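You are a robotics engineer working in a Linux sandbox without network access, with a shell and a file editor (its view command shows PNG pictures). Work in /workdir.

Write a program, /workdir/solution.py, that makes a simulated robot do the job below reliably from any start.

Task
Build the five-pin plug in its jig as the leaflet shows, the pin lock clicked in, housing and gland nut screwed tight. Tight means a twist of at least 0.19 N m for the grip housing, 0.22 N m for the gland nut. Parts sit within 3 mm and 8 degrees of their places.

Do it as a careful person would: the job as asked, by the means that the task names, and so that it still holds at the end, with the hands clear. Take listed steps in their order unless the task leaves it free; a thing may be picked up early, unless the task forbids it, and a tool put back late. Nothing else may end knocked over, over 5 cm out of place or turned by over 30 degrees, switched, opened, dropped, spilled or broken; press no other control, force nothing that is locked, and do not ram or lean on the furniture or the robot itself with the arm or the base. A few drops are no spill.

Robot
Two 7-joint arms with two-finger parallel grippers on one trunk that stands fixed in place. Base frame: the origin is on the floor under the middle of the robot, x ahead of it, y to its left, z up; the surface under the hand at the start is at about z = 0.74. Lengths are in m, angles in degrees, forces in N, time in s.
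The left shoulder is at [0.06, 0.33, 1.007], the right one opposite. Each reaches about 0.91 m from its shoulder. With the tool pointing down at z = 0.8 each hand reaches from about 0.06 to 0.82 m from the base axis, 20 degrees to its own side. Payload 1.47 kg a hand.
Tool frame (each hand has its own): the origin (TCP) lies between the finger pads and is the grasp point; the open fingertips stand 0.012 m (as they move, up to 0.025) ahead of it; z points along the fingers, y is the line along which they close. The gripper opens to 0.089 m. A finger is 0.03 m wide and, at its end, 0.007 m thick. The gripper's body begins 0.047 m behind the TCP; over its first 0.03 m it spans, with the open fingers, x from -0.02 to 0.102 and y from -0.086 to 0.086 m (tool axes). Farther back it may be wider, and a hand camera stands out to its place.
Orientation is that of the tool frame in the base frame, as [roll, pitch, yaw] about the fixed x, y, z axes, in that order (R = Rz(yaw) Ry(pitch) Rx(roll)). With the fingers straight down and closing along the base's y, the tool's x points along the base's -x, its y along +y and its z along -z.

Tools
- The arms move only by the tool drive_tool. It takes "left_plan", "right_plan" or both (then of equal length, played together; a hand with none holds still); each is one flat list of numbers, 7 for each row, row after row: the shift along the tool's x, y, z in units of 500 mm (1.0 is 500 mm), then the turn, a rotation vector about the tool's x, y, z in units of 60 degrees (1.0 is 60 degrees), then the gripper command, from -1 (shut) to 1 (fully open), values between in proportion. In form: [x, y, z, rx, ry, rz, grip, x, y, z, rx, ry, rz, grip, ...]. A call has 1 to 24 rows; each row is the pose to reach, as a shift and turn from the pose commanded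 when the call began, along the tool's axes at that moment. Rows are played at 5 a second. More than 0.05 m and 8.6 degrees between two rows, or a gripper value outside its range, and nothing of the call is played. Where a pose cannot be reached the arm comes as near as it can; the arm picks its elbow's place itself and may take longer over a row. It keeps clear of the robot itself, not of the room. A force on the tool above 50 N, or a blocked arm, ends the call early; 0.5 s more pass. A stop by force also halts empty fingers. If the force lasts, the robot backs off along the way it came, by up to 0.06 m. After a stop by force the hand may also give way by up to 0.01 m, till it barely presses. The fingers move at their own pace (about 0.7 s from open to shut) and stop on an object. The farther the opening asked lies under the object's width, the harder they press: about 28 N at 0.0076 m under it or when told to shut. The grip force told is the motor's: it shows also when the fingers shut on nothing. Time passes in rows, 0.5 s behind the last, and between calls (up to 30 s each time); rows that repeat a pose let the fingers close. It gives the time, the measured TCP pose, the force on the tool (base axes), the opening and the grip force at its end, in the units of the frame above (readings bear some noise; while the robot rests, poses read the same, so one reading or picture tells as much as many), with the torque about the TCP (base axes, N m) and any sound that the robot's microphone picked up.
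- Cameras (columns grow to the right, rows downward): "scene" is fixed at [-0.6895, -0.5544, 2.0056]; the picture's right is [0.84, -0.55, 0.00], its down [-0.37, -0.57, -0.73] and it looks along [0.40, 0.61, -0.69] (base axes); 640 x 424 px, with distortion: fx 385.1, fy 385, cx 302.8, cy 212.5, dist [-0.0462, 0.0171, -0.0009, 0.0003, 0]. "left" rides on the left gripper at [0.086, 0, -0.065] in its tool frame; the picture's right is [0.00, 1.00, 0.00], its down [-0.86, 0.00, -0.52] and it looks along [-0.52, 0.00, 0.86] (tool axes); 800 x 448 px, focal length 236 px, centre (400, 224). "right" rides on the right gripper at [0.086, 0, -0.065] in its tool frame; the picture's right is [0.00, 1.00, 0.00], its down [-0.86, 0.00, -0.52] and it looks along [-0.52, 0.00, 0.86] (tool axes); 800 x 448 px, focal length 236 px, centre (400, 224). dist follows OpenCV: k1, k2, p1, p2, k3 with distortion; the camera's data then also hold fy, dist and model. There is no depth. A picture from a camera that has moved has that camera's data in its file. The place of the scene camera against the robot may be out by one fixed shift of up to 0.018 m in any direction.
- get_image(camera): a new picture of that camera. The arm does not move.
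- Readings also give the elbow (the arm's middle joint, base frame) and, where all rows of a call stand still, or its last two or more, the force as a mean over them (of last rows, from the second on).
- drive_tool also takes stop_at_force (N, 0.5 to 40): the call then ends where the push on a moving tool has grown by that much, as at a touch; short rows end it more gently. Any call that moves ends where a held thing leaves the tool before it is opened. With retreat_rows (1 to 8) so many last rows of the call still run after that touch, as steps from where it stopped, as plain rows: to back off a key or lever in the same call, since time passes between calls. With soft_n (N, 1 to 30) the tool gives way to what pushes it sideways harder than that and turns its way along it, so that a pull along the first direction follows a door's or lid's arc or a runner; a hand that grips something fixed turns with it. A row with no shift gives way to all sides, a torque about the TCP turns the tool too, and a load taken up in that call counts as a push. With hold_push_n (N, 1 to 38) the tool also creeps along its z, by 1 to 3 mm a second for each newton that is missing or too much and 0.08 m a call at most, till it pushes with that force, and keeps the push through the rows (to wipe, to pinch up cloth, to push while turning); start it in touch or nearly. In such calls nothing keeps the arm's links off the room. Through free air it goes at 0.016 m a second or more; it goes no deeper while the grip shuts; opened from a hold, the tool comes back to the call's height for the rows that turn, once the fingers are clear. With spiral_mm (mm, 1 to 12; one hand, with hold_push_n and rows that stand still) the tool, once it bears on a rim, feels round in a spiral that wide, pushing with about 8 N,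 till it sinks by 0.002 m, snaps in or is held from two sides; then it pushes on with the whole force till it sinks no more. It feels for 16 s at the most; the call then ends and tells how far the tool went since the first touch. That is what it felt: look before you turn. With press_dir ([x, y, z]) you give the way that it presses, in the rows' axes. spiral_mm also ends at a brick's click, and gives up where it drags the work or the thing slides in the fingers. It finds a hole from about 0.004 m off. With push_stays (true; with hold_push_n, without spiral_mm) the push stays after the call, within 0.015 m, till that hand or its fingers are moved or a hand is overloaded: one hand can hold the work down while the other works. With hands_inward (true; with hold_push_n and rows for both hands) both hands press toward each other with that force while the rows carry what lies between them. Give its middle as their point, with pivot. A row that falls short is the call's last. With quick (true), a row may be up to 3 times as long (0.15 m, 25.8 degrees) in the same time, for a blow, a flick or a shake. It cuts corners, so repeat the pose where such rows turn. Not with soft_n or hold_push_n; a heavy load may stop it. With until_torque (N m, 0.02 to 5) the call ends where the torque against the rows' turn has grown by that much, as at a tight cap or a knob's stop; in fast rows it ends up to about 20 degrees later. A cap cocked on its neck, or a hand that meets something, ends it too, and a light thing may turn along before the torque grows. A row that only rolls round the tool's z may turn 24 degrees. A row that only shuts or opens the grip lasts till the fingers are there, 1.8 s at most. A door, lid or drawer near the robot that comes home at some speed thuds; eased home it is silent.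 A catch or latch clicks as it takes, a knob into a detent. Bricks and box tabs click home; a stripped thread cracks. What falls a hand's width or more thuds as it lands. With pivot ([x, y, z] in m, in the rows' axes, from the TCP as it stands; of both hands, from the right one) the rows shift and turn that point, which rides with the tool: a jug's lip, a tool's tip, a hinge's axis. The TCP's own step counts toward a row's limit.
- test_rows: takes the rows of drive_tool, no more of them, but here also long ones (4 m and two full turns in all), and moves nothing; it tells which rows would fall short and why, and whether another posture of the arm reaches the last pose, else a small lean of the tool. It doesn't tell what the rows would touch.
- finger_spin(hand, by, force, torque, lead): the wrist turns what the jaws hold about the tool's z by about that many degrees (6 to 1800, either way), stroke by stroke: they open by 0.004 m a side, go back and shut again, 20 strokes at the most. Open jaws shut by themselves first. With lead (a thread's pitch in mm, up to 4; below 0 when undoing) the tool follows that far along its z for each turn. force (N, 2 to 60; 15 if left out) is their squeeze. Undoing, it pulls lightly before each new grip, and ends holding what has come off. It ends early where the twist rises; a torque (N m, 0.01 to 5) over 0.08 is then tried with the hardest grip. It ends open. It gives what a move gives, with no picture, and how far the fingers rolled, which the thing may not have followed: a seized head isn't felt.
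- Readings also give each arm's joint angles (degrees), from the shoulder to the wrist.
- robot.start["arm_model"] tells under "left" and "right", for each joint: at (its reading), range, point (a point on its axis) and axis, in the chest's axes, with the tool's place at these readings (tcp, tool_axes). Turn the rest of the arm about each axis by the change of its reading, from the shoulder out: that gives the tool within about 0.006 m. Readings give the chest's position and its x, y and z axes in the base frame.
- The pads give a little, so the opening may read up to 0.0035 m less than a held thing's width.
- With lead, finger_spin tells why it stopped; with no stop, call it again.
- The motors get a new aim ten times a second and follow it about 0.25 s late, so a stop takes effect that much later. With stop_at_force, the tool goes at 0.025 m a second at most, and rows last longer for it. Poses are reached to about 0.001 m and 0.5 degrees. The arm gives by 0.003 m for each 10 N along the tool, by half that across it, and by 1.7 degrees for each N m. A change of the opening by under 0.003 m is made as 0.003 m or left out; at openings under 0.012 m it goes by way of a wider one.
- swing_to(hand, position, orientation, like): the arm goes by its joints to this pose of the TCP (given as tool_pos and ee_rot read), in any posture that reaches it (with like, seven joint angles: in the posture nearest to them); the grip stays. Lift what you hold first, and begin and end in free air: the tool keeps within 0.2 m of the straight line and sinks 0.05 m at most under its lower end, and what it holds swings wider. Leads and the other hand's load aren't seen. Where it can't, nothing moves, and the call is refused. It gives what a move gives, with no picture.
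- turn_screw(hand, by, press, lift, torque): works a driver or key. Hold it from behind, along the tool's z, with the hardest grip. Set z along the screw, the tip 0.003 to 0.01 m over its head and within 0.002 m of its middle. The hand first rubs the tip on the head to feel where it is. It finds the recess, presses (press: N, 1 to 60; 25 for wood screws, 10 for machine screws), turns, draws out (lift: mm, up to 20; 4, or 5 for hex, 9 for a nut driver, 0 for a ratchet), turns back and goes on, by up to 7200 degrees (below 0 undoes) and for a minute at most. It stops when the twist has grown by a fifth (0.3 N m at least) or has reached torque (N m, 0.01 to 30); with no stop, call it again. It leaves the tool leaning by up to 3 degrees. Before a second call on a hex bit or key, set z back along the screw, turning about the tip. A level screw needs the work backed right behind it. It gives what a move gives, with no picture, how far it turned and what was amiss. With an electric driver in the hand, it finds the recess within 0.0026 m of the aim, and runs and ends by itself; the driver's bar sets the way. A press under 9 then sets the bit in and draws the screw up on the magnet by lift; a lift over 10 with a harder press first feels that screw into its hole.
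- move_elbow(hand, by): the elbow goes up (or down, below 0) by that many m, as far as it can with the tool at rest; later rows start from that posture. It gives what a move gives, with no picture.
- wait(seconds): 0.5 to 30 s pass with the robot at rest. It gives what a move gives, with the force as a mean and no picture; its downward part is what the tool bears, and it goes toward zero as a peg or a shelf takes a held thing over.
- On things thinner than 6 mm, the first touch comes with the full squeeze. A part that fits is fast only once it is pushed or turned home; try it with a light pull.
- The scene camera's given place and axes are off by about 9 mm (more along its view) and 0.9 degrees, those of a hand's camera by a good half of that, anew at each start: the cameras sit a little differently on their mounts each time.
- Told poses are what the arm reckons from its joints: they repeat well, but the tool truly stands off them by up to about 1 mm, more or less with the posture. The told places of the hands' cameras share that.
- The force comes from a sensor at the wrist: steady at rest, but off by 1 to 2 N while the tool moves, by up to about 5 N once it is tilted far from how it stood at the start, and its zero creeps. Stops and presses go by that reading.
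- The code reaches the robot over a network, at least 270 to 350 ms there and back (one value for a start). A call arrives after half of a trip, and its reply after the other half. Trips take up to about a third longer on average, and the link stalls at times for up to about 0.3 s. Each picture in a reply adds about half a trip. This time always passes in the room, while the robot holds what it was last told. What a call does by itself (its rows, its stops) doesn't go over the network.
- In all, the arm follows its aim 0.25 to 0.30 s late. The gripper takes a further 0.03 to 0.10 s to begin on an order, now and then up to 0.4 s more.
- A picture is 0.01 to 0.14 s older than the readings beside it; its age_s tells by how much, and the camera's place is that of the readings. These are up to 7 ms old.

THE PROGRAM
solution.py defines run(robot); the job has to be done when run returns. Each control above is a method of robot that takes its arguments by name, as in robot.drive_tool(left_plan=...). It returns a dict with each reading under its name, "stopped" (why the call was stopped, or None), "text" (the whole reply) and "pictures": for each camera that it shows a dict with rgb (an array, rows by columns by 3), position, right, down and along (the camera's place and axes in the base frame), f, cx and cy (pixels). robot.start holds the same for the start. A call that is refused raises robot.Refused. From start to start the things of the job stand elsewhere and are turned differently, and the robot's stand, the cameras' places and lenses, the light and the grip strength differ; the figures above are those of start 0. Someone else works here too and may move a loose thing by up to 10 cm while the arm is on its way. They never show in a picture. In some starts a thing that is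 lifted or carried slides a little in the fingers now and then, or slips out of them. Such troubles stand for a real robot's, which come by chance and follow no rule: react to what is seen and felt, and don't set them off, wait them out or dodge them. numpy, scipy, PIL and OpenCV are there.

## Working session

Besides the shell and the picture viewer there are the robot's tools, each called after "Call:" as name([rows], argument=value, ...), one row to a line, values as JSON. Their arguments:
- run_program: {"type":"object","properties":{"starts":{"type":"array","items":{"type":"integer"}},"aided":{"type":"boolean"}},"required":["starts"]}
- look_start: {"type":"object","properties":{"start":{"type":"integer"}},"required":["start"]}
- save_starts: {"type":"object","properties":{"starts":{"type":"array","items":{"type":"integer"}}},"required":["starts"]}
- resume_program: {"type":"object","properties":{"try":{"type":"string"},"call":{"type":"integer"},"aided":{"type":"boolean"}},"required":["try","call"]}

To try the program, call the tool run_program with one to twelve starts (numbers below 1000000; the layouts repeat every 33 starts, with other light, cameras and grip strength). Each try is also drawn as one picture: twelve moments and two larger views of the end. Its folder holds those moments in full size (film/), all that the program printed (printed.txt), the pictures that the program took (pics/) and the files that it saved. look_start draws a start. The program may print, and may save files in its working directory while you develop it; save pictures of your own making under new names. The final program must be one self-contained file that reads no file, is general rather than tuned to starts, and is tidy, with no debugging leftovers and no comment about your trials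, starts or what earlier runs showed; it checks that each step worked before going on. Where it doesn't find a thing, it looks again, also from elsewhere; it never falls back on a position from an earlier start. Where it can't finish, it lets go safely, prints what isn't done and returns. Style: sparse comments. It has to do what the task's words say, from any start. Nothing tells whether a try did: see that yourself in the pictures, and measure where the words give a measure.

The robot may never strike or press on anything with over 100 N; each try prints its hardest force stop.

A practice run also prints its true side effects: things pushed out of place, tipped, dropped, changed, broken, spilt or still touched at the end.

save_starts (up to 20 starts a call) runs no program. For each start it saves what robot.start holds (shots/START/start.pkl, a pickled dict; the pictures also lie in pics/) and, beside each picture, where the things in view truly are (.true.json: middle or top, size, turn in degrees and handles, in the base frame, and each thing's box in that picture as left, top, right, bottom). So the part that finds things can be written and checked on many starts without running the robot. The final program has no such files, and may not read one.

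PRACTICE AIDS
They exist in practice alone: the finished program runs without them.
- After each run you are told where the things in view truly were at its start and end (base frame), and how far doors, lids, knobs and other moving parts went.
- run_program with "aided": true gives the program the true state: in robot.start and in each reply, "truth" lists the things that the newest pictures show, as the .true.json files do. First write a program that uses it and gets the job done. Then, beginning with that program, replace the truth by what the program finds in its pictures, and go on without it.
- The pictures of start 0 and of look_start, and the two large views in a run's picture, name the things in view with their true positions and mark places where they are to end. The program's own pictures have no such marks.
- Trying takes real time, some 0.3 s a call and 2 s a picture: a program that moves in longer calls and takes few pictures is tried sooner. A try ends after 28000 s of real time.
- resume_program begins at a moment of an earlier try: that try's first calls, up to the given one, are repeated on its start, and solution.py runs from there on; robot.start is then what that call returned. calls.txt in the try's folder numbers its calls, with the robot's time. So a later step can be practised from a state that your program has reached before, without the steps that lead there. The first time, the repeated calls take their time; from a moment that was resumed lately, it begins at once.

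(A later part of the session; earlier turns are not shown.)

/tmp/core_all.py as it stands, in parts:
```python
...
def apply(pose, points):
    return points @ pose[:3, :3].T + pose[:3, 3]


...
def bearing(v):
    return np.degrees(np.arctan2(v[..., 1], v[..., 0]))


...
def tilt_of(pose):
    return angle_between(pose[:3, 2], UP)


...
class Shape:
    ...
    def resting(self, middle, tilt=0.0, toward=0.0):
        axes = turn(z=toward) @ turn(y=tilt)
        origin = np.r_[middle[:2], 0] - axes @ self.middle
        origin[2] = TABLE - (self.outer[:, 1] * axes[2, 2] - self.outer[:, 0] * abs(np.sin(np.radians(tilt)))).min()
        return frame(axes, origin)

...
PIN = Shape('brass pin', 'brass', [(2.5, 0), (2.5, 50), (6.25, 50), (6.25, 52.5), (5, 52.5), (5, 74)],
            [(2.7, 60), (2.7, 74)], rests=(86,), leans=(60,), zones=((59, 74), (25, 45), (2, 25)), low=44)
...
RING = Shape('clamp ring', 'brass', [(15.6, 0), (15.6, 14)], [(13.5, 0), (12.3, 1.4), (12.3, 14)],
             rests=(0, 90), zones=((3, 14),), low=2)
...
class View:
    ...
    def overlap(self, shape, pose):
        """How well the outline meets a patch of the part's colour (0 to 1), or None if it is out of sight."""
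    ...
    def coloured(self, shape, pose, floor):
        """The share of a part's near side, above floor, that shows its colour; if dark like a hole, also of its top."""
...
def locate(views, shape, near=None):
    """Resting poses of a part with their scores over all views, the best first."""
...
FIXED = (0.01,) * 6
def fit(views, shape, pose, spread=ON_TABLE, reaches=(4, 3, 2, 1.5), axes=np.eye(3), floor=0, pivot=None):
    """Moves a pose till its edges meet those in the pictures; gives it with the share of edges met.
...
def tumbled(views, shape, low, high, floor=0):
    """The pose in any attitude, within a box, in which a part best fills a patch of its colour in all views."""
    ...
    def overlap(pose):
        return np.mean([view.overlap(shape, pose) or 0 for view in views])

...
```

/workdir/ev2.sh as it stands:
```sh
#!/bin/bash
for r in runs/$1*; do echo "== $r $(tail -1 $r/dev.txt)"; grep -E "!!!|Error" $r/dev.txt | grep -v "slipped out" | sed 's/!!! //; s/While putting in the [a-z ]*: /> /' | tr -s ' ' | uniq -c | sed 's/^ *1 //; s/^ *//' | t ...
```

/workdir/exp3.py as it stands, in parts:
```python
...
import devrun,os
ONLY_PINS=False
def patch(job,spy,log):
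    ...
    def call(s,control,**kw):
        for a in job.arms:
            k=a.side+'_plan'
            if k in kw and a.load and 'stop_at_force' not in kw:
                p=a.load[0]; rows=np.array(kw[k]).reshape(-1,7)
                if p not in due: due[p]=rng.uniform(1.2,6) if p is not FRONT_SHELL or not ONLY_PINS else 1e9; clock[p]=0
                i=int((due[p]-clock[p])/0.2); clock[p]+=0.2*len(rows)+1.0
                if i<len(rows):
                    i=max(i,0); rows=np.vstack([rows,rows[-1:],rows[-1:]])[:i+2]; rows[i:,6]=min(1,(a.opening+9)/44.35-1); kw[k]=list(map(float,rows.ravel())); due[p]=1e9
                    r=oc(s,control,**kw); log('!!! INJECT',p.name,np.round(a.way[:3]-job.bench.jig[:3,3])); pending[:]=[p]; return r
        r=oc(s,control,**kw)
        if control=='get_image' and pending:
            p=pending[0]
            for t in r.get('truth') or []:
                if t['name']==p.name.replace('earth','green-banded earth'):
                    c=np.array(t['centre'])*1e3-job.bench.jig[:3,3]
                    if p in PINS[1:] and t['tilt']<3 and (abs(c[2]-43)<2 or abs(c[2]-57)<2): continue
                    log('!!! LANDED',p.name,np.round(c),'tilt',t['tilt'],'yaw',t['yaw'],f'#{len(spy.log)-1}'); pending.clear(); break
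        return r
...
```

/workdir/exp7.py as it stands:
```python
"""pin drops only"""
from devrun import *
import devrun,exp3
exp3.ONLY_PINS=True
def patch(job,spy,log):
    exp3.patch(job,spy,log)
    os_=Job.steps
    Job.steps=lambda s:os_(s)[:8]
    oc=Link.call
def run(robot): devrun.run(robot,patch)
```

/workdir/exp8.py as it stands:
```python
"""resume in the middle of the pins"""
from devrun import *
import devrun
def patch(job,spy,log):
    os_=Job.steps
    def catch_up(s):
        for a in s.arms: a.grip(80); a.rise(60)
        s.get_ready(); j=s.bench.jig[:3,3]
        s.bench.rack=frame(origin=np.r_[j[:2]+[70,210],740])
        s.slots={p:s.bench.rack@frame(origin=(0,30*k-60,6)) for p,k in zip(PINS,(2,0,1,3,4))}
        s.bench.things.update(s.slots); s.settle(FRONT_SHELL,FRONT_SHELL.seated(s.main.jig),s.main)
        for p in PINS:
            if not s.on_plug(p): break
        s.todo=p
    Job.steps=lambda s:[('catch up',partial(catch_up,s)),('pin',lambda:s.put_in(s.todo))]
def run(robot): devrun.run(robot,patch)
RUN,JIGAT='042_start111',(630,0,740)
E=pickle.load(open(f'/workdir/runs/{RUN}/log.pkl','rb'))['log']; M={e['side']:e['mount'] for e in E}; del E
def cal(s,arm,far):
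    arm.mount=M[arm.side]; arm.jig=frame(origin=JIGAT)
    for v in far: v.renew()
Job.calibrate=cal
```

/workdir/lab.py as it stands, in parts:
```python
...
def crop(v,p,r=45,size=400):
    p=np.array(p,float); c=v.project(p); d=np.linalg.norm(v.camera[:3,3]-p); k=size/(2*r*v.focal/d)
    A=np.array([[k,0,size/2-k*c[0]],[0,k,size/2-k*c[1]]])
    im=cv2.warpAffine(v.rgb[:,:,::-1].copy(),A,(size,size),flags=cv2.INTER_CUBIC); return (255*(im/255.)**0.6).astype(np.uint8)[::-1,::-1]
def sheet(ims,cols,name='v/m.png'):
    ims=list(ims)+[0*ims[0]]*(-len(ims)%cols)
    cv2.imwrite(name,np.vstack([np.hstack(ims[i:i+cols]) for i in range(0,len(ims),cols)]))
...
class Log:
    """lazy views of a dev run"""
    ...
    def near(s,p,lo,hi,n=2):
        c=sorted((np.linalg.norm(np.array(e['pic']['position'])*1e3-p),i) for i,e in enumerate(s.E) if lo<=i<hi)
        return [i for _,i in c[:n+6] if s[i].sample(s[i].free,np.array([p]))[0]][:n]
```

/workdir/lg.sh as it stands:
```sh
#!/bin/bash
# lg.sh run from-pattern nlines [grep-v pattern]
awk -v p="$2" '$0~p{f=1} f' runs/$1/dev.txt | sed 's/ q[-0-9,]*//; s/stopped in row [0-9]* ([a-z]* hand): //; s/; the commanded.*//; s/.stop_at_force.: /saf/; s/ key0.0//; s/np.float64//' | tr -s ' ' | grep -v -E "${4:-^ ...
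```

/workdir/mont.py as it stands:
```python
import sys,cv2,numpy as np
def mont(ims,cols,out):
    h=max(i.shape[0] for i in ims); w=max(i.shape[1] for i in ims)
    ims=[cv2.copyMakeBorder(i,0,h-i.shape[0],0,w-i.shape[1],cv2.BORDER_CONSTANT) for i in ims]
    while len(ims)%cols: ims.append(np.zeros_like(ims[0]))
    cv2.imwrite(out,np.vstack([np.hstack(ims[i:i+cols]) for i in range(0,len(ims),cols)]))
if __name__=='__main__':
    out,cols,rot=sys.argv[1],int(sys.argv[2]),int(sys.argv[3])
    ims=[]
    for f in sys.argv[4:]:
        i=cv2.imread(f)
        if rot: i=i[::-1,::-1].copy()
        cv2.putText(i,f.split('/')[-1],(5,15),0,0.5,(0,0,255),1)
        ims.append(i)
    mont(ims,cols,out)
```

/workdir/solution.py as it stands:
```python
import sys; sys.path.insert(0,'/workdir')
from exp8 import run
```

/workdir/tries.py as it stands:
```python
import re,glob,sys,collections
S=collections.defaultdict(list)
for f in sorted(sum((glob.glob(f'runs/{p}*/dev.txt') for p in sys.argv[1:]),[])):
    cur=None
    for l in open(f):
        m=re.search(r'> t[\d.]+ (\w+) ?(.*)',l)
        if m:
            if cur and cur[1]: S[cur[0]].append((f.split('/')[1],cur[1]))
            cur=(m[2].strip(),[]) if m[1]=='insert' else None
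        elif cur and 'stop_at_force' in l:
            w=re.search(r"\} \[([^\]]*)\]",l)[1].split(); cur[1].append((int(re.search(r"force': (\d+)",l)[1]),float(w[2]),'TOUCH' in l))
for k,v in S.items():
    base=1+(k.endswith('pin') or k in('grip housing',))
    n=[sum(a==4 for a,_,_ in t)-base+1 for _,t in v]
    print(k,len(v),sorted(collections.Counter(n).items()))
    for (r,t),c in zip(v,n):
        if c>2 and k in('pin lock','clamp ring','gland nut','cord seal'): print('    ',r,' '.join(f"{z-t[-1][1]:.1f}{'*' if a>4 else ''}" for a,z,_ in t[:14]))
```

Call:
resume_program(try="runs/042_start111", call=200, aided=true)

```text
start 111: the program ran to its end; ended at 843 s after 182 calls; force stops 0; side effects: none; picture: runs/046_start111/film.png
truly, at the start (base frame, m): front shell middle [0.533, 0.228, 0.774], turned -144.0 degrees; brass pin middle [0.7, 0.27, 0.783], turned -90.0 degrees; brass pin middle [0.7, 0.24, 0.783], turned -90.0 degrees; green-banded earth pin middle [0.7, 0.21, 0.785], turned -90.0 degrees; brass pin middle [0.7, 0.18, 0.783], turned -90.0 degrees; brass pin middle [0.7, 0.15, 0.783], turned -90.0 degrees; cord seal middle [0.543, -0.248, 0.75], turned -62.0 degrees; clamp ring middle [0.583, -0.386, 0.747], turned -119.0 degrees; pin lock middle [0.47, -0.195, 0.76], turned 18.0 degrees; grip housing middle [0.698, -0.324, 0.766], turned 23.0 degrees; gland nut middle [0.56, -0.132, 0.756], turned -116.0 degrees
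truly, at the end (base frame, m): front shell middle [0.628, 0.0, 0.786], turned -90.0 degrees; brass pin middle [0.7, 0.27, 0.783], turned -90.0 degrees; brass pin middle [0.643, 0.009, 0.797], turned 26.0 degrees; green-banded earth pin middle [0.615, 0.0, 0.795], turned 25.0 degrees; brass pin middle [0.643, -0.009, 0.797], turned -71.0 degrees; brass pin middle [0.625, -0.015, 0.797], turned -58.0 degrees; cord seal middle [0.543, -0.248, 0.75], turned -62.0 degrees; clamp ring middle [0.583, -0.386, 0.747], turned -119.0 degrees; pin lock middle [0.47, -0.195, 0.76], turned 18.0 degrees; grip housing middle [0.698, -0.324, 0.766], turned 23.0 degrees; gland nut middle [0.56, -0.132, 0.756], turned -116.0 degrees; scrap tray middle [0.64, -0.68, 0.755], turned -90.0 degrees
```

```bash
cd /workdir; ./ev2.sh 046; ./lg.sh 046_start111 'make_room' 400 'colour|fit' | grep -E "saf|>|grasp|!!!" | head -30
```

```text
== runs/046_start111 real 192

 > t625.2 make_room 
 . t669.0 l drive n10 {saf4} [ 662. 144.9 766.4 -180.2 -0. 0. ] F[0.0, -0.4, 0.1] Mz-0.01 w0.0 g22.1 
 . t673.2 l drive n15 {saf8} [ 663.3 202.9 767.2 -180.2 -0.1 0. ] F[0.0, -1.5, 1.4] Mz-0.03 w0.0 g22.7 
 . t677.1 l drive n15 {saf8} [ 663.5 263. 768.3 -180.1 -0.3 0. ] F[-0.5, -0.4, 3.9] Mz-0.01 w0.0 g23.1 
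 . t681.0 l drive n15 {saf8} [ 662.8 320.1 766.8 -180.2 -0.2 0. ] F[0.6, -1.7, 1.7] Mz-0.03 w0.0 g22.6 
 > t685.8 on_plug brass pin
 > ONPLUG brass pin False NOT PLACED
 > t734.6 survey 
 grasp brass pin: ('left', array([ 662.7, 405.8, 767.2, -260. , -60. , 0. ]), (34.6), array([642., 9., 793.]), 0.0) 0.9s
 > t770.6 pick brass pin [677. 326. 743.] tilt 86
 grasp brass pin: ('left', array([ 662.5, 406. , 767.2, -261. , -60. , 0. ]), (35.2), array([642., 9., 793.]), 0.0) 0.9s
 . t795.7 l drive n10 {saf6} [ 662.8 406.7 766. -260.9 -60. 0. ] F[0.5, -0.7, 0.1] Mz-0.08 w20.0 g0.1 
 > t798.7 insert brass pin
 > INHAND brass pin slid=False before err[-0.3 0.5 0.4] truetilt 1 after err[-0. 0.4 0.4] key0.0 truetilt 1 d[0.1 0.3 0. ] r0.1 shares 0.68 0.59
 . t810.9 l drive n6 {saf4} [ 649.2 28.3 895.8 -109.9 27. 0. ] F[0.3, -0.1, -0.1] Mz-0.03 w9.6 g27.9 
 . t815.3 l drive n12 {saf4} [ 648.9 27.9 864.7 -109.9 27.1 0. ] F[0.3, -0.5, -0.3] Mz-0.04 w9.6 g28.0 
 > t818.5 on_plug brass pin
 > ONPLUG brass pin True placed
```

```bash
cd /workdir; sed -i 's/rng.uniform(1.2,6) if/rng.uniform(*SPAN) if/; s/^ONLY_PINS=False/ONLY_PINS=False; SPAN=(1.2,6)/' exp3.py; sed -i 's/^exp3.ONLY_PINS=True/exp3.ONLY_PINS=True; exp3.SPAN=(1.2,4.2)/' exp7.py; printf "import sys; sys.path.insert(0,'/workdir')\nfrom exp7 import run\n" > solution.py
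```

```text
(no output)
```

Call:
run_program(starts=[113,114,115,116], aided=true)

```text
start 113: the program ran to its end; ended at 1405 s after 604 calls; force stops 0; side effects: none; picture: runs/047_start113/film.png
truly, at the start (base frame, m): front shell middle [0.811, 0.292, 0.774], turned 47.0 degrees; brass pin middle [0.7, 0.27, 0.783], turned -90.0 degrees; brass pin middle [0.7, 0.24, 0.783], turned -90.0 degrees; green-banded earth pin middle [0.7, 0.21, 0.785], turned -90.0 degrees; brass pin middle [0.7, 0.18, 0.783], turned -90.0 degrees; brass pin middle [0.7, 0.15, 0.783], turned -90.0 degrees; cord seal middle [0.613, -0.273, 0.75], turned -94.0 degrees; clamp ring middle [0.755, -0.301, 0.747], turned -172.0 degrees; pin lock middle [0.485, -0.082, 0.76], turned -64.0 degrees; grip housing middle [0.739, -0.169, 0.766], turned 108.0 degrees; gland nut middle [0.591, -0.209, 0.756], turned -18.0 degrees
truly, at the end (base frame, m): front shell middle [0.628, 0.0, 0.786], turned -90.0 degrees; brass pin middle [0.626, 0.015, 0.797], turned -10.0 degrees; brass pin middle [0.643, 0.009, 0.797], turned -26.0 degrees; green-banded earth pin middle [0.616, 0.0, 0.795], turned 5.0 degrees; brass pin middle [0.643, -0.009, 0.797], turned -89.0 degrees; brass pin middle [0.626, -0.014, 0.797], turned -55.0 degrees; cord seal middle [0.613, -0.273, 0.75], turned -94.0 degrees; clamp ring middle [0.755, -0.301, 0.747], turned -172.0 degrees; pin lock middle [0.485, -0.082, 0.76], turned -64.0 degrees; grip housing middle [0.739, -0.169, 0.766], turned 108.0 degrees; gland nut middle [0.591, -0.209, 0.756], turned -18.0 degrees; scrap tray middle [0.64, -0.68, 0.755], turned -90.0 degrees

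start 114: the program ran to its end; ended at 1531 s after 716 calls; force stops 0; side effects: none; picture: runs/047_start114/film.png
truly, at the start (base frame, m): front shell middle [0.523, 0.015, 0.774], turned -103.0 degrees; brass pin middle [0.75, 0.27, 0.783], turned -90.0 degrees; brass pin middle [0.75, 0.24, 0.783], turned -90.0 degrees; green-banded earth pin middle [0.75, 0.21, 0.785], turned -90.0 degrees; brass pin middle [0.75, 0.18, 0.783], turned -90.0 degrees; brass pin middle [0.75, 0.15, 0.783], turned -90.0 degrees; cord seal middle [0.682, 0.109, 0.75], turned -45.0 degrees; clamp ring middle [0.629, -0.091, 0.747], turned -14.0 degrees; pin lock middle [0.606, -0.242, 0.76], turned -114.0 degrees; grip housing middle [0.78, 0.047, 0.766], turned 71.0 degrees; gland nut middle [0.696, -0.348, 0.756], turned -172.0 degrees; two-way adapter middle [0.618, 0.871, 0.749], turned 10.0 degrees; brown mailer right inner wall middle [0.533, 1.006, 0.741], turned to 0.0 degrees (shut 90.0, open 0.0)
truly, at the end (base frame, m): front shell middle [0.678, 0.0, 0.786], turned -90.0 degrees; brass pin middle [0.676, 0.014, 0.797], turned -98.0 degrees; brass pin middle [0.692, 0.009, 0.797], turned -41.0 degrees; green-banded earth pin middle [0.665, 0.0, 0.795], turned -32.0 degrees; brass pin middle [0.693, -0.009, 0.797], turned 172.0 degrees; brass pin middle [0.606, -0.079, 0.753], turned -7.0 degrees; cord seal middle [0.682, 0.109, 0.75], turned -45.0 degrees; clamp ring middle [0.607, -0.114, 0.747], turned -47.0 degrees; pin lock middle [0.606, -0.242, 0.76], turned -114.0 degrees; grip housing middle [0.78, 0.047, 0.766], turned 71.0 degrees; gland nut middle [0.696, -0.348, 0.756], turned -172.0 degrees
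truly, parts that move: brown mailer right inner wall turns from 90 (shut) to 0 (open) degrees: 0 at the start, 0 to 0 on the way, 0 at the end

start 115: the program ran to its end; ended at 898 s after 421 calls; force stops 0; side effects: none; picture: runs/047_start115/film.png
truly, at the start (base frame, m): front shell middle [0.516, 0.105, 0.774], turned 129.0 degrees; brass pin middle [0.7, 0.27, 0.783], turned -90.0 degrees; brass pin middle [0.7, 0.24, 0.783], turned -90.0 degrees; green-banded earth pin middle [0.7, 0.21, 0.785], turned -90.0 degrees; brass pin middle [0.7, 0.18, 0.783], turned -90.0 degrees; brass pin middle [0.7, 0.15, 0.783], turned -90.0 degrees; cord seal middle [0.5, -0.121, 0.75], turned 175.0 degrees; clamp ring middle [0.558, -0.022, 0.747], turned -74.0 degrees; pin lock middle [0.732, -0.041, 0.76], turned 143.0 degrees; grip housing middle [0.598, -0.175, 0.766], turned 120.0 degrees; gland nut middle [0.504, -0.18, 0.756], turned -160.0 degrees; two-way adapter middle [0.568, 0.871, 0.749], turned 10.0 degrees
truly, at the end (base frame, m): front shell middle [0.628, 0.0, 0.786], turned -90.0 degrees; brass pin middle [0.625, 0.015, 0.797], turned -174.0 degrees; brass pin middle [0.642, 0.009, 0.797], turned -135.0 degrees; green-banded earth pin middle [0.615, 0.0, 0.795], turned -39.0 degrees; brass pin middle [0.642, -0.008, 0.797], turned -78.0 degrees; brass pin middle [0.625, -0.014, 0.797], turned -78.0 degrees; cord seal middle [0.5, -0.121, 0.75], turned 175.0 degrees; clamp ring middle [0.558, -0.022, 0.747], turned -74.0 degrees; pin lock middle [0.732, -0.041, 0.76], turned 143.0 degrees; grip housing middle [0.598, -0.175, 0.766], turned 120.0 degrees; gland nut middle [0.504, -0.18, 0.756], turned -160.0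 degrees; scrap tray middle [0.64, -0.68, 0.755], turned -90.0 degrees

start 116: the program ran to its end; ended at 788 s after 415 calls; force stops 0; side effects: none; picture: runs/047_start116/film.png
truly, at the start (base frame, m): front shell middle [0.535, 0.274, 0.774], turned -95.0 degrees; brass pin middle [0.7, 0.32, 0.783], turned -90.0 degrees; brass pin middle [0.7, 0.29, 0.783], turned -90.0 degrees; green-banded earth pin middle [0.7, 0.26, 0.785], turned -90.0 degrees; brass pin middle [0.7, 0.23, 0.783], turned -90.0 degrees; brass pin middle [0.7, 0.2, 0.783], turned -90.0 degrees; cord seal middle [0.568, -0.073, 0.75], turned 145.0 degrees; clamp ring middle [0.594, -0.305, 0.747], turned 132.0 degrees; pin lock middle [0.465, -0.052, 0.76], turned -152.0 degrees; grip housing middle [0.642, -0.199, 0.766], turned 49.0 degrees; gland nut middle [0.726, 0.028, 0.756], turned 3.0 degrees
truly, at the end (base frame, m): front shell middle [0.628, 0.05, 0.786], turned -90.0 degrees; brass pin middle [0.626, 0.064, 0.797], turned -104.0 degrees; brass pin middle [0.643, 0.058, 0.797], turned -101.0 degrees; green-banded earth pin middle [0.616, 0.049, 0.795], turned 15.0 degrees; brass pin middle [0.643, 0.041, 0.797], turned -127.0 degrees; brass pin middle [0.626, 0.035, 0.797], turned -56.0 degrees; cord seal middle [0.568, -0.073, 0.75], turned 145.0 degrees; clamp ring middle [0.594, -0.305, 0.747], turned 132.0 degrees; pin lock middle [0.465, -0.052, 0.76], turned -152.0 degrees; grip housing middle [0.642, -0.199, 0.766], turned 49.0 degrees; gland nut middle [0.726, 0.028, 0.756], turned 3.0 degrees; scrap tray middle [0.64, -0.63, 0.755], turned -90.0 degrees
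```

```bash
cd /workdir; ./ev2.sh 047
```

```text
== runs/047_start113 real 610
earth pin [ 71. 210. 194.];→[ 70. 210. 45.] tilt 0 yaw -45.0 #29
brass pin [ 71. 150. 150.];→[ -4. -15. 143.] tilt 0 yaw -51.0 #48
brass pin [ 51. 118. 152.];→[ 69. 181. 43.] tilt 3 yaw -75.0 #53
brass pin [ 37. 108. 166.];→[ 46. 168. 30.] tilt 38 yaw -68.0 #65
brass pin [ 42. 174. 156.];→[ 37. 195. 5.] tilt 86 yaw 8.0 #78;

== runs/047_start114 real 645
earth pin [ 24. 217. 150.];→[ 70. 210. 45.] tilt 0 yaw -91.0 #29
brass pin [ -6. -12. 220.];→[-74. -79. 13.] tilt 73 yaw -7.0 #41;7 > the brass pin was not found;GAVE UP putting in the brass pin
brass pin [ 10. -9. 182.];→[-74. -79. 13.] tilt 73 yaw -7.0 #212
brass pin [ 11. 9. 189.];→[-74. -79. 13.] tilt 73 yaw -7.0 #216
brass pin [ 53. 206. 149.];→[ 71. 271. 43.] tilt 3 yaw -77.0 #220;

== runs/047_start115 real 387
earth pin [ 68. 209. 195.];→[ 70. 211. 45.] tilt 0 yaw -90.0 #29
brass pin [ -5. -14. 190.];→[ 12. -8. 142.] tilt 0 yaw -110.0 #45
brass pin [ 12. -9. 182.]
brass pin [ 13. 9. 190.];→[31. 70. 14.] tilt 71 yaw -149.0 #50
brass pin [ 23. 111. 169.];→[ 38. 113. 5.] tilt 86 yaw 164.0 #87;

== runs/047_start116 real 344
earth pin [ 48. 158. 194.];→[ 70. 209. 45.] tilt 0 yaw -45.0 #29
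brass pin [ 70. 151. 149.];→[ -5. -15. 143.] tilt 0 yaw -69.0 #48
brass pin [ 51. 118. 153.];→[116. 87. 5.] tilt 86 yaw -90.0 #53
brass pin [ 52. 175. 151.];→[ 12. 7. 142.] tilt 1 yaw -93.0 #81
brass pin [ -4. 15. 190.];→[-9. 32. 69.] tilt 19 yaw -117.0 #86;> the brass pin was not found;
```

```bash
cd /workdir; cat > t44.py <<'EOF'
from lab import *
ims=[]
for run,c,lo,hi in (('047_start114',[606,-79,750],41,66),('047_start116',[621,82,809],86,100)):
    L=Log(run); ids=L.near(np.array(c,float),lo,hi,5); print(run,ids,[L.E[i]['tag'] for i in ids])
    for i in ids:
        im=crop(L[i],c,70,320).copy(); cv2.putText(im,f'{i}',(4,16),0,0.5,(0,255,255),1); ims.append(im)
sheet(ims,5)
L=Log('047_start114'); ids=[i for i in range(41,70) if L.E[i]['tag']=='survey'][:8]; V=[L[i] for i in ids]
for sh in (PIN,RING):
    print([(round(s,2),np.round(apply(p,sh.middle)).tolist()) for s,p in locate(V,sh)[:5]])
EOF
python3 t44.py; ./lg.sh 047_start116 'LANDED brass pin .-9' 200 '^ \. |fit|colour' | head -24
```

```text
047_start114 [65, 41, 42, 43, 46] ['on_plug', 'on_plug', 'on_plug', 'on_plug', 'on_plug']
047_start116 [87, 88, 86, 94, 91] ['on_plug', 'on_plug', 'on_plug', 'survey', 'on_plug']
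[(np.float64(0.38), [609.0, -98.0, 745.0]), (np.float64(0.23), [766.0, 326.0, 745.0]), (np.float64(0.19), [767.0, 238.0, 745.0]), (np.float64(0.1), [718.0, 108.0, 745.0]), (np.float64(0.09), [668.0, 102.0, 745.0])]
[(np.float64(0.68), [606.0, -108.0, 747.0]), (np.float64(0.64), [603.0, -103.0, 756.0]), (np.float64(0.64), [605.0, -106.0, 756.0]), (np.float64(0.63), [606.0, -110.0, 756.0]), (np.float64(0.62), [607.0, -106.0, 747.0])]
!!! LANDED brass pin [-9. 32. 69.] tilt 19 yaw -117.0 #86
 > ONPLUG brass pin False NOT PLACED
 brass 2 1 [-3. -3.] 0.0
 > t631.0 survey 
 > t665.3 survey 
!!! While putting in the brass pin: the brass pin was not found
 > t712.8 recover 
 > t719.4 put_in =========== brass pin
 > t719.4 on_plug brass pin
 > ONPLUG brass pin True NOT PLACED
 grasp brass pin: ('left', array([ 630. , 78.1, 860.5, -199.8, -5. , 0. ]), (53.5), array([626., 65., 793.]), 0.0) 1.2s
 > t733.9 pick brass pin [610. 85. 774.] tilt 18
 brass 1 1 [0. 0.5] 0.97
 grasp brass pin: ('left', array([ 630. , 78.1, 860.5, -199.8, -5. , 0. ]), (53.5), array([626., 65., 793.]), 0.0) 0.5s
 brass 2 1 [0. 0.] 0.98
 > t755.3 insert brass pin
 > INHAND brass pin slid=False before err[-0.1 -0.2 -0.4] truetilt 1 after err[ 0.3 -0. -0.3] key0.0 truetilt 1 d[ 0.4 -0.2 0.1] r0.4 shares 0.58 0.67
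 > t770.6 on_plug brass pin
 > ONPLUG brass pin True placed
mount left [ 1.47 -0.58 -2.89] [ 0.01 -0.19 -0.11] [-0.35 -0.43 0.01]
mount right [ 1.74 -5.76 1.27] [0.56 0.17 0.23] [-0.86 0.19 -0.26]
real 344
```

View /workdir/v/m.png

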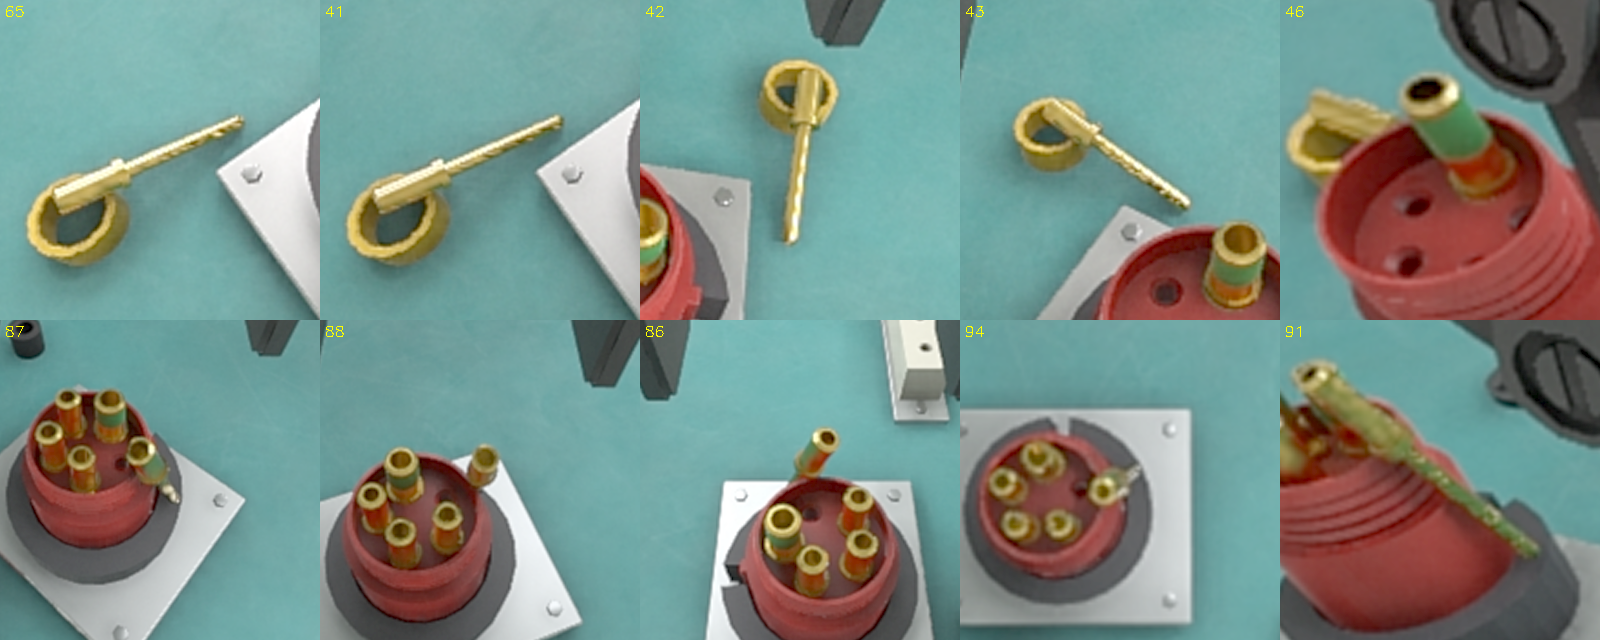

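```bash
cd /workdir; cat > t48.py <<'EOF'
from lab import *
L=Log('047_start114'); V=[L[i] for i in (41,42,43)]
t=[t for t in V[0].truth if t['name']=='brass pin' and t['tilt']>20][0]; print(t)
c=np.array([609,-98,753.])
for hide in (0,1):
    if hide:
        r,s=fit(V,RING,RING.resting([606,-108])); print('ring',r[:3,3],s)
        for v in V: v.solids={}; v.hide(RING,r)
    for sp in ((40,40,12),):
        p=tumbled(V,PIN,c-sp,c+sp); print(np.round(apply(p,PIN.middle),1),round(tilt_of(p)),round(bearing(p[:3,2])),fit(V,PIN,p,FIXED,(1.5,))[1],[round(v.coloured(PIN,p,0),2) for v in V],[(round(fit([v],PIN,p)[1],2),v.overlap(PIN,p)) for v in V])
EOF
python3 t48.py
```

```text
{'name': 'brass pin', 'centre': [0.606, -0.079, 0.753], 'size': [0.013, 0.013, 0.074], 'yaw': -7.0, 'tilt': 73, 'foot_top_z': [0.734, 0.771]}
[ 605.5 -116.5  760.5] 48 56 0.5463917525773195 [np.float64(0.77), np.float64(0.98), np.float64(0.97)] [(np.float64(0.4), np.float64(0.4564047362755651)), (np.float64(0.6), np.float64(0.5501285347043702)), (np.float64(0.62), np.float64(0.4931506849315068))]
ring [ 606.51 -109.97  741.02] 0.3742690058479532
[601.3 -78.5 745. ] 76 68 0.3333333333333333 [np.float64(0.52), np.float64(0.54), np.float64(0.73)] [(np.float64(0.44), np.float64(0.39235412474849096)), (np.float64(0.34), np.float64(0.3449074074074074)), (np.float64(0.57), np.float64(0.4124629080118694))]
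```

```bash
cd /workdir; sed -i 's/if p is not FRONT_SHELL or not ONLY_PINS else 1e9/if not SPARE(p) else 1e9/; s/^ONLY_PINS=False/SPARE=lambda p:False/' exp3.py; sed -i 's/^exp3.ONLY_PINS=True/exp3.SPARE=lambda p:p is FRONT_SHELL/' exp7.py; cat > exp9.py <<'EOF'
"""drops of all but the pins"""
import exp3
exp3.SPARE=lambda p:p.is_pin
run=exp3.run
EOF
printf "import sys; sys.path.insert(0,'/workdir')\nfrom exp9 import run\n" > solution.py
```

```text
(no output)
```

Call:
run_program(starts=[117,118,119,120], aided=true)

```text
start 117: the program ran to its end; ended at 1067 s after 467 calls; force stops 0; side effects: none; picture: runs/048_start117/film.png
truly, at the start (base frame, m): front shell middle [0.539, 0.25, 0.774], turned -130.0 degrees; brass pin middle [0.7, 0.37, 0.783], turned -90.0 degrees; brass pin middle [0.7, 0.34, 0.783], turned -90.0 degrees; green-banded earth pin middle [0.7, 0.31, 0.785], turned -90.0 degrees; brass pin middle [0.7, 0.28, 0.783], turned -90.0 degrees; brass pin middle [0.7, 0.25, 0.783], turned -90.0 degrees; cord seal middle [0.466, -0.137, 0.75], turned -51.0 degrees; clamp ring middle [0.528, 0.005, 0.747], turned 70.0 degrees; pin lock middle [0.643, 0.23, 0.76], turned -117.0 degrees; grip housing middle [0.645, -0.074, 0.766], turned -107.0 degrees; gland nut middle [0.551, -0.31, 0.756], turned -162.0 degrees
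truly, at the end (base frame, m): front shell middle [0.628, 0.1, 0.786], turned -90.0 degrees; cord seal middle [0.63, 0.1, 0.908], turned -58.0 degrees; grip housing middle [0.63, 0.1, 0.855], turned 88.0 degrees; gland nut middle [0.63, 0.1, 0.909], turned 123.0 degrees; scrap tray middle [0.64, -0.58, 0.755], turned -90.0 degrees

start 118: the program ran to its end; ended at 799 s after 387 calls; force stops 0; side effects: none; picture: runs/048_start118/film.png
truly, at the start (base frame, m): front shell middle [0.6, 0.139, 0.774], turned -104.0 degrees; brass pin middle [0.7, 0.27, 0.783], turned -90.0 degrees; brass pin middle [0.7, 0.24, 0.783], turned -90.0 degrees; green-banded earth pin middle [0.7, 0.21, 0.785], turned -90.0 degrees; brass pin middle [0.7, 0.18, 0.783], turned -90.0 degrees; brass pin middle [0.7, 0.15, 0.783], turned -90.0 degrees; cord seal middle [0.502, -0.055, 0.75], turned 177.0 degrees; clamp ring middle [0.409, -0.321, 0.747], turned 45.0 degrees; pin lock middle [0.485, -0.253, 0.76], turned -16.0 degrees; grip housing middle [0.666, -0.25, 0.766], turned 166.0 degrees; gland nut middle [0.643, -0.126, 0.756], turned 18.0 degrees
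truly, at the end (base frame, m): front shell middle [0.656, 0.096, 0.773], turned -83.0 degrees; brass pin middle [0.7, 0.27, 0.783], turned -90.0 degrees; brass pin middle [0.7, 0.24, 0.783], turned -90.0 degrees; green-banded earth pin middle [0.7, 0.21, 0.785], turned -90.0 degrees; brass pin middle [0.7, 0.18, 0.783], turned -90.0 degrees; brass pin middle [0.699, 0.151, 0.783], turned -90.0 degrees; cord seal middle [0.502, -0.055, 0.75], turned 177.0 degrees; clamp ring middle [0.409, -0.321, 0.747], turned 45.0 degrees; pin lock middle [0.485, -0.253, 0.76], turned -16.0 degrees; grip housing middle [0.666, -0.25, 0.766], turned 166.0 degrees; gland nut middle [0.643, -0.126, 0.756], turned 18.0 degrees; scrap tray middle [0.64, -0.68, 0.755], turned -90.0 degrees

start 119: the program ran to its end; ended at 1337 s after 553 calls; force stops 0; side effects: none; picture: runs/048_start119/film.png
truly, at the start (base frame, m): front shell middle [0.534, 0.125, 0.774], turned 163.0 degrees; brass pin middle [0.7, 0.27, 0.783], turned -90.0 degrees; brass pin middle [0.7, 0.24, 0.783], turned -90.0 degrees; green-banded earth pin middle [0.7, 0.21, 0.785], turned -90.0 degrees; brass pin middle [0.7, 0.18, 0.783], turned -90.0 degrees; brass pin middle [0.7, 0.15, 0.783], turned -90.0 degrees; cord seal middle [0.414, -0.231, 0.75], turned -57.0 degrees; clamp ring middle [0.494, -0.016, 0.747], turned -160.0 degrees; pin lock middle [0.591, -0.123, 0.76], turned 155.0 degrees; grip housing middle [0.718, -0.242, 0.766], turned -76.0 degrees; gland nut middle [0.593, -0.247, 0.756], turned -95.0 degrees
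truly, at the end (base frame, m): front shell middle [0.628, 0.0, 0.786], turned -89.0 degrees; cord seal middle [0.63, 0.0, 0.908], turned -25.0 degrees; clamp ring middle [0.63, -0.001, 0.914], turned -149.0 degrees; grip housing middle [0.63, 0.0, 0.855], turned 125.0 degrees; gland nut middle [0.63, 0.0, 0.909], turned -92.0 degrees; scrap tray middle [0.64, -0.68, 0.755], turned -90.0 degrees

start 120: the program ran to its end; ended at 1643 s after 805 calls; force stops 0; side effects: plug clamp on the floor; picture: runs/048_start120/film.png
truly, at the start (base frame, m): front shell middle [0.651, 0.274, 0.774], turned 142.0 degrees; brass pin middle [0.7, 0.17, 0.783], turned -90.0 degrees; brass pin middle [0.7, 0.14, 0.783], turned -90.0 degrees; green-banded earth pin middle [0.7, 0.11, 0.785], turned -90.0 degrees; brass pin middle [0.7, 0.08, 0.783], turned -90.0 degrees; brass pin middle [0.7, 0.05, 0.783], turned -90.0 degrees; cord seal middle [0.521, -0.304, 0.75], turned -64.0 degrees; clamp ring middle [0.575, -0.329, 0.747], turned 86.0 degrees; pin lock middle [0.699, -0.318, 0.76], turned -72.0 degrees; grip housing middle [0.516, -0.191, 0.766], turned 101.0 degrees; gland nut middle [0.449, -0.032, 0.756], turned -179.0 degrees
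truly, at the end (base frame, m): front shell middle [0.628, -0.1, 0.786], turned -88.0 degrees; cord seal middle [0.631, -0.1, 0.908], turned -66.0 degrees; grip housing middle [0.63, -0.1, 0.855], turned -159.0 degrees; gland nut middle [0.449, -0.032, 0.756], turned -179.0 degrees; two-way adapter middle [0.568, 0.771, 0.749], turned 10.0 degrees
```

```bash
cd /workdir; ./ev2.sh 048; python3 tries.py 048
```

```text
== runs/048_start117 real 547
front shell [-0. -0. 91.];→[-1. -1. 49.] tilt 4 yaw -91.0 #25
pin lock [ 1. -1. 148.];→[ 0. -1. 94.] tilt 0 yaw -92.0 #56
grip housing [-121. -18. 111.];→[-84. -64. 26.] tilt 99 yaw 26.0 #61
cord seal [ -0. 0. 215.];→[ -1. 0. 168.] tilt 0 yaw -56.0 #88
clamp ring [ -1. 2. 208.];→[ -1. 0. 174.] tilt 0 yaw 71.0 #93
gland nut [-14. -58. 225.];→[ 0. -106. 16.] tilt 0 yaw 90.0 #97;

== runs/048_start118 real 387
front shell [-16. 83. 98.];→[26. 96. 33.] tilt 90 yaw -83.0 #24;7 > the fingers met something above the front shell;GAVE UP putting in the front shell;Not done: putting in the front shell, putting in the earth pin, putting in the brass pin, putting in the pin 

== runs/048_start119 real 630
front shell [-97. 124. 97.];→[-96. 125. 34.] tilt 0 yaw 163.0 #24
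pin lock [-21. -11. 165.];→[-194. -38. 20.] tilt 0 yaw -108.0 #67
grip housing [-110. -132. 92.];→[-100. -144. 52.] tilt 0 yaw 114.0 #85
cord seal [ 1. -0. 216.];→[ 0. 0. 168.] tilt 0 yaw -24.0 #105
clamp ring [ -0. -0. 210.];→[ 0. 0. 174.] tilt 0 yaw -150.0 #110
gland nut [ -43. -199. 101.];→[ -44. -200. 16.] tilt 0 yaw -95.0 #114;

== runs/048_start120 real 734
front shell [ 21. 373. 128.];→[ 18. 372. 34.] tilt 0 yaw 142.0 #24
pin lock [ 0. -0. 148.];→[ 0. -1. 94.] tilt 0 yaw -90.0 #68
grip housing [-189. -287. 126.];→[-209. -234. 26.] tilt 99 yaw -177.0 #72
cord seal [-78. -76. 172.];→[-115. -186. 10.] tilt 0 yaw -67.0 #95
clamp ring [ 0. 1. 217.];→[-509. -108. -733.] tilt 0 yaw 60.0 #113;3 > the clamp ring was not found;2 > the right hand has no place to look from;2 > the clamp ring was not found;GAVE UP putting in the clamp ring;Not done: putting in the clamp ring, putting in 

earth pin 3 [(1, 3)]
brass pin 12 [(1, 12)]
grip housing 3 [(1, 3)]
gland nut 2 [(1, 2)]
front shell 2 [(1, 2)]
pin lock 1 [(1, 1)]
cord seal 1 [(1, 1)]
```

```bash
cd /workdir; ./lg.sh 048_start118 'LANDED front' 400 'colour' | grep -v "^ fit.*share 0.[0-4]" | grep -A22 "survey" | tail -n +14 | head -34 | cut -c1-170; cat > t44.py <<'EOF'
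from lab import *
ims=[]
for run,c,lo,hi in (('048_start118',[656,96,773],24,45),):
    L=Log(run); ids=L.near(np.array(c,float),lo,hi,6); print(run,ids,[L.E[i]['tag'] for i in ids])
    for i in ids:
        im=crop(L[i],c,100,400).copy(); cv2.putText(im,f'{i}',(4,16),0,0.5,(0,255,255),1); ims.append(im)
sheet(ims,3)
EOF
python3 t44.py;  ./lg.sh 048_start118 'LANDED front' 2000 'colour' | grep -E "grasp|saf|pick" | head -12
```

```text
 . t196.2 l drive n13 [ 658.8 105.2 847.3 -270.1 -0.2 0. ] F[0.3, -0.3, 0.4] Mz0.0 w69.9 g0.1 
 . t199.8 l drive n10 [ 649.6 99.6 847.2 -199.8 -0.3 0. ] F[0.0, -0.1, 0.4] Mz-0.01 w69.9 g0.1 
 . t203.3 l drive n10 [ 652.7 91. 846.6 -130.1 -0. 0. ] F[0.3, 0.0, 0.3] Mz-0.02 w69.9 g0.1 
 fit front shell v3 #37 share 0.70 at [623. 92.7 771. ] moved [ 0.4 -0.5 1.4] tilt 90.0 x97.1 err[ 0.7 1.1 -2. ] key90.6 truetilt 90
 fit front shell v3 #37 share 0.70 at [623. 92.6 771. ] moved [ 0.6 -0.6 0.4] tilt 90.0 x-82.5 err[ 0.7 1.1 -2. ] key90.6 truetilt 90
 fit front shell v3 #37 share 0.69 at [623. 92.6 771. ] moved [ 1.1 -0. 0.6] tilt 90.0 x38.5 err[ 0.7 1.1 -2. ] key90.6 truetilt 90
 fit front shell v3 #37 share 0.69 at [623. 92.6 771. ] moved [-0.2 1. -0.5] tilt 89.9 x95.0 err[ 0.7 1.1 -2. ] key90.6 truetilt 90
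 fit front shell v3 #37 share 0.69 at [623. 92.5 771. ] moved [ 0.6 0.6 -0.7] tilt 90.0 x95.1 err[ 0.7 1.1 -2. ] key90.6 truetilt 90
 fit front shell v3 #37 share 0.69 at [623. 92.6 771. ] moved [ 0.3 0.3 -0.7] tilt 90.0 x-81.4 err[ 0.7 1.1 -2. ] key90.6 truetilt 90
 fit front shell v3 #37 share 0.70 at [623. 92.6 771. ] moved [-0. 0.5 -0.3] tilt 90.0 x-81.9 err[ 0.7 1.1 -1.9] key90.6 truetilt 90
--
 > t248.2 survey 
 . t253.6 r drive n2 [ 623.3 -4.1 889.3 -149.9 0.2 0. ] F[0.2, -0.1, 0.2] Mz-0.01 w88.8 g0.1 
 . t257.2 r drive n13 [ 439.7 -359.7 1029.8 -180.2 -25.1 0. ] F[0.1, 0.4, -0.9] Mz0.01 w88.8 g0.1 
 . t259.8 r drive n6 [ 620. -359.9 1030.5 -180.2 -25. 0. ] F[0.0, 1.0, -0.7] Mz-0.02 w88.8 g0.0 
 . t262.9 r drive n8 [ 620.1 -99.9 1030. -180.2 -25.1 0. ] F[0.2, 0.6, -0.6] Mz0.02 w88.8 g0.0 
 . t265.6 r drive n6 [ 440.3 -99.8 1029.9 -180.1 -25.1 0. ] F[0.1, 0.9, -1.0] Mz-0.01 w88.8 g0.0 
 . t270.8 r drive n14 [ 359.6 -578.4 1050.4 -219.9 -0.3 0. ] F[0.1, -0.1, 0.2] Mz-0.01 w88.8 g0.1 
 . t272.3 l drive n2 [ 359.9 580.6 1048.6 -139.8 -0.3 0. ] F[0.0, -0.1, 0.2] Mz-0.01 w88.8 g0.1 
 . t274.6 l drive n7 [ 439.5 360. 1028.5 -180.2 -25. 0. ] F[0.7, 0.7, -0.1] Mz-0.03 w88.8 g0.0 
 . t278.1 l drive n6 [ 618.7 360.1 1030.2 -180.2 -25. 0. ] F[0.7, 1.2, -0.2] Mz-0.07 w88.8 g0.1 
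 . t281.4 l drive n8 [ 618.7 100.2 1031. -180.1 -25. 0. ] F[0.5, 1.3, -0.1] Mz-0.06 w88.8 g0.1 
 . t284.8 l drive n6 [ 440.5 99.4 1030.2 -180. -25. 0. ] F[0.9, 0.8, -0.5] Mz-0.04 w88.8 g0.0 
 . t288.5 l drive n2 [ 440.5 99.4 1030.1 -180. -25. 0. ] F[1.0, 0.9, -0.4] Mz-0.05 w69.9 g0.0 
 . t292.2 l drive n13 [ 659.2 105. 846.2 -269.9 -0.1 0. ] F[-0.4, -0.2, 0.2] Mz-0.01 w69.9 g0.2 
 . t296.0 l drive n10 [ 650.8 99.9 846.6 -200.1 -0.1 0. ] F[0.3, -0.1, 0.3] Mz-0.01 w69.9 g0.0 
 . t299.5 l drive n10 [ 653.3 90.5 846.4 -130.1 0.1 0. ] F[0.1, 0.3, -0.2] Mz-0.02 w69.9 g0.1 
 fit front shell v3 #53 share 0.68 at [622.9 92.7 771. ] moved [-0. 1. 0.3] tilt 90.1 x105.2 err[ 0.6 1.2 -2.1] key90.6 truetilt 90
 fit front shell v3 #53 share 0.68 at [622.9 92.7 771.1] moved [ 0. 0.6 -0.7] tilt 90.1 x-84.4 err[ 0.6 1.2 -2. ] key90.5 truetilt 90
 fit front shell v3 #53 share 0.67 at [622.9 92.7 771.1] moved [-0.2 0. 1.1] tilt 90.1 x99.7 err[ 0.6 1.2 -2. ] key90.5 truetilt 90
 fit front shell v3 #53 share 0.68 at [622.9 92.8 771.1] moved [-0.3 0.7 -0.4] tilt 90.1 x-84.4 err[ 0.6 1.2 -2. ] key90.5 truetilt 90
 fit front shell v3 #53 share 0.68 at [622.9 92.7 771. ] moved [-0.2 -0.4 0.2] tilt 90.1 x-87.5 err[ 0.6 1.2 -2. ] key90.5 truetilt 90
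 fit front shell v3 #53 share 0.68 at [622.9 92.7 771.1] moved [-0.4 0.9 -0.4] tilt 90.1 x-84.7 err[ 0.6 1.2 -2. ] key90.5 truetilt 90
 fit front shell v3 #53 share 0.69 at [622.9 92.7 771.1] moved [ 0.8 -0.3 1.1] tilt 90.2 x-84.8 err[ 0.6 1.1 -2. ] key90.4 truetilt 90
048_start118 [39, 35, 36, 37, 38, 41] ['pick', 'survey', 'survey', 'survey', 'pick', 'on_plug']
 grasp front shell: ('left', array([ 666.8, 99.8, 780.8, -172.4, 20. , 8. ]), (39.7), array([480., 100., 740.]), 0) 1.1s
 > t203.3 pick front shell [623. 93. 771.] tilt 90
 grasp front shell: ('left', array([ 667.1, 99.9, 780.7, -172.1, 20. , 8. ]), (40.1), array([480., 100., 740.]), 0) 0.7s
 . t223.6 l drive n9 {saf6} [ 668.3 100.5 791.3 -172.2 19.5 7.8] F[-0.2, -0.9, 2.4] Mz-0.06 w77.0 g0.1 TOUCH
 grasp front shell: ('left', array([ 666.7, 99.8, 780.7, -172.5, 20. , 8. ]), (39.6), array([480., 100., 740.]), 0) 1.3s
 > t299.5 pick front shell [623. 93. 771.] tilt 90
 grasp front shell: ('left', array([ 666.9, 100. , 781. , -172.2, 20. , 8. ]), (40.1), array([480., 100., 740.]), 0) 0.8s
 . t321.9 l drive n9 {saf6} [ 668.6 100.4 791.4 -172.7 19.5 8. ] F[-0.4, -0.8, 2.5] Mz-0.05 w77.0 g0.0 TOUCH
 grasp front shell: ('left', array([ 666.8, 99.9, 781.1, -172.3, 20. , 8. ]), (39.7), array([480., 100., 740.]), 0) 1.2s
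 > t399.1 pick front shell [623. 93. 771.] tilt 90
 grasp front shell: ('left', array([ 667. , 100.2, 780.9, -172.1, 20. , 8. ]), (40.6), array([480., 100., 740.]), 0) 0.7s
 . t418.0 l drive n10 {saf6} [ 667.5 99.9 791.6 -172.4 19.6 7.9] F[0.0, -0.9, 2.0] Mz-0.08 w77.0 g0.0 TOUCH
```

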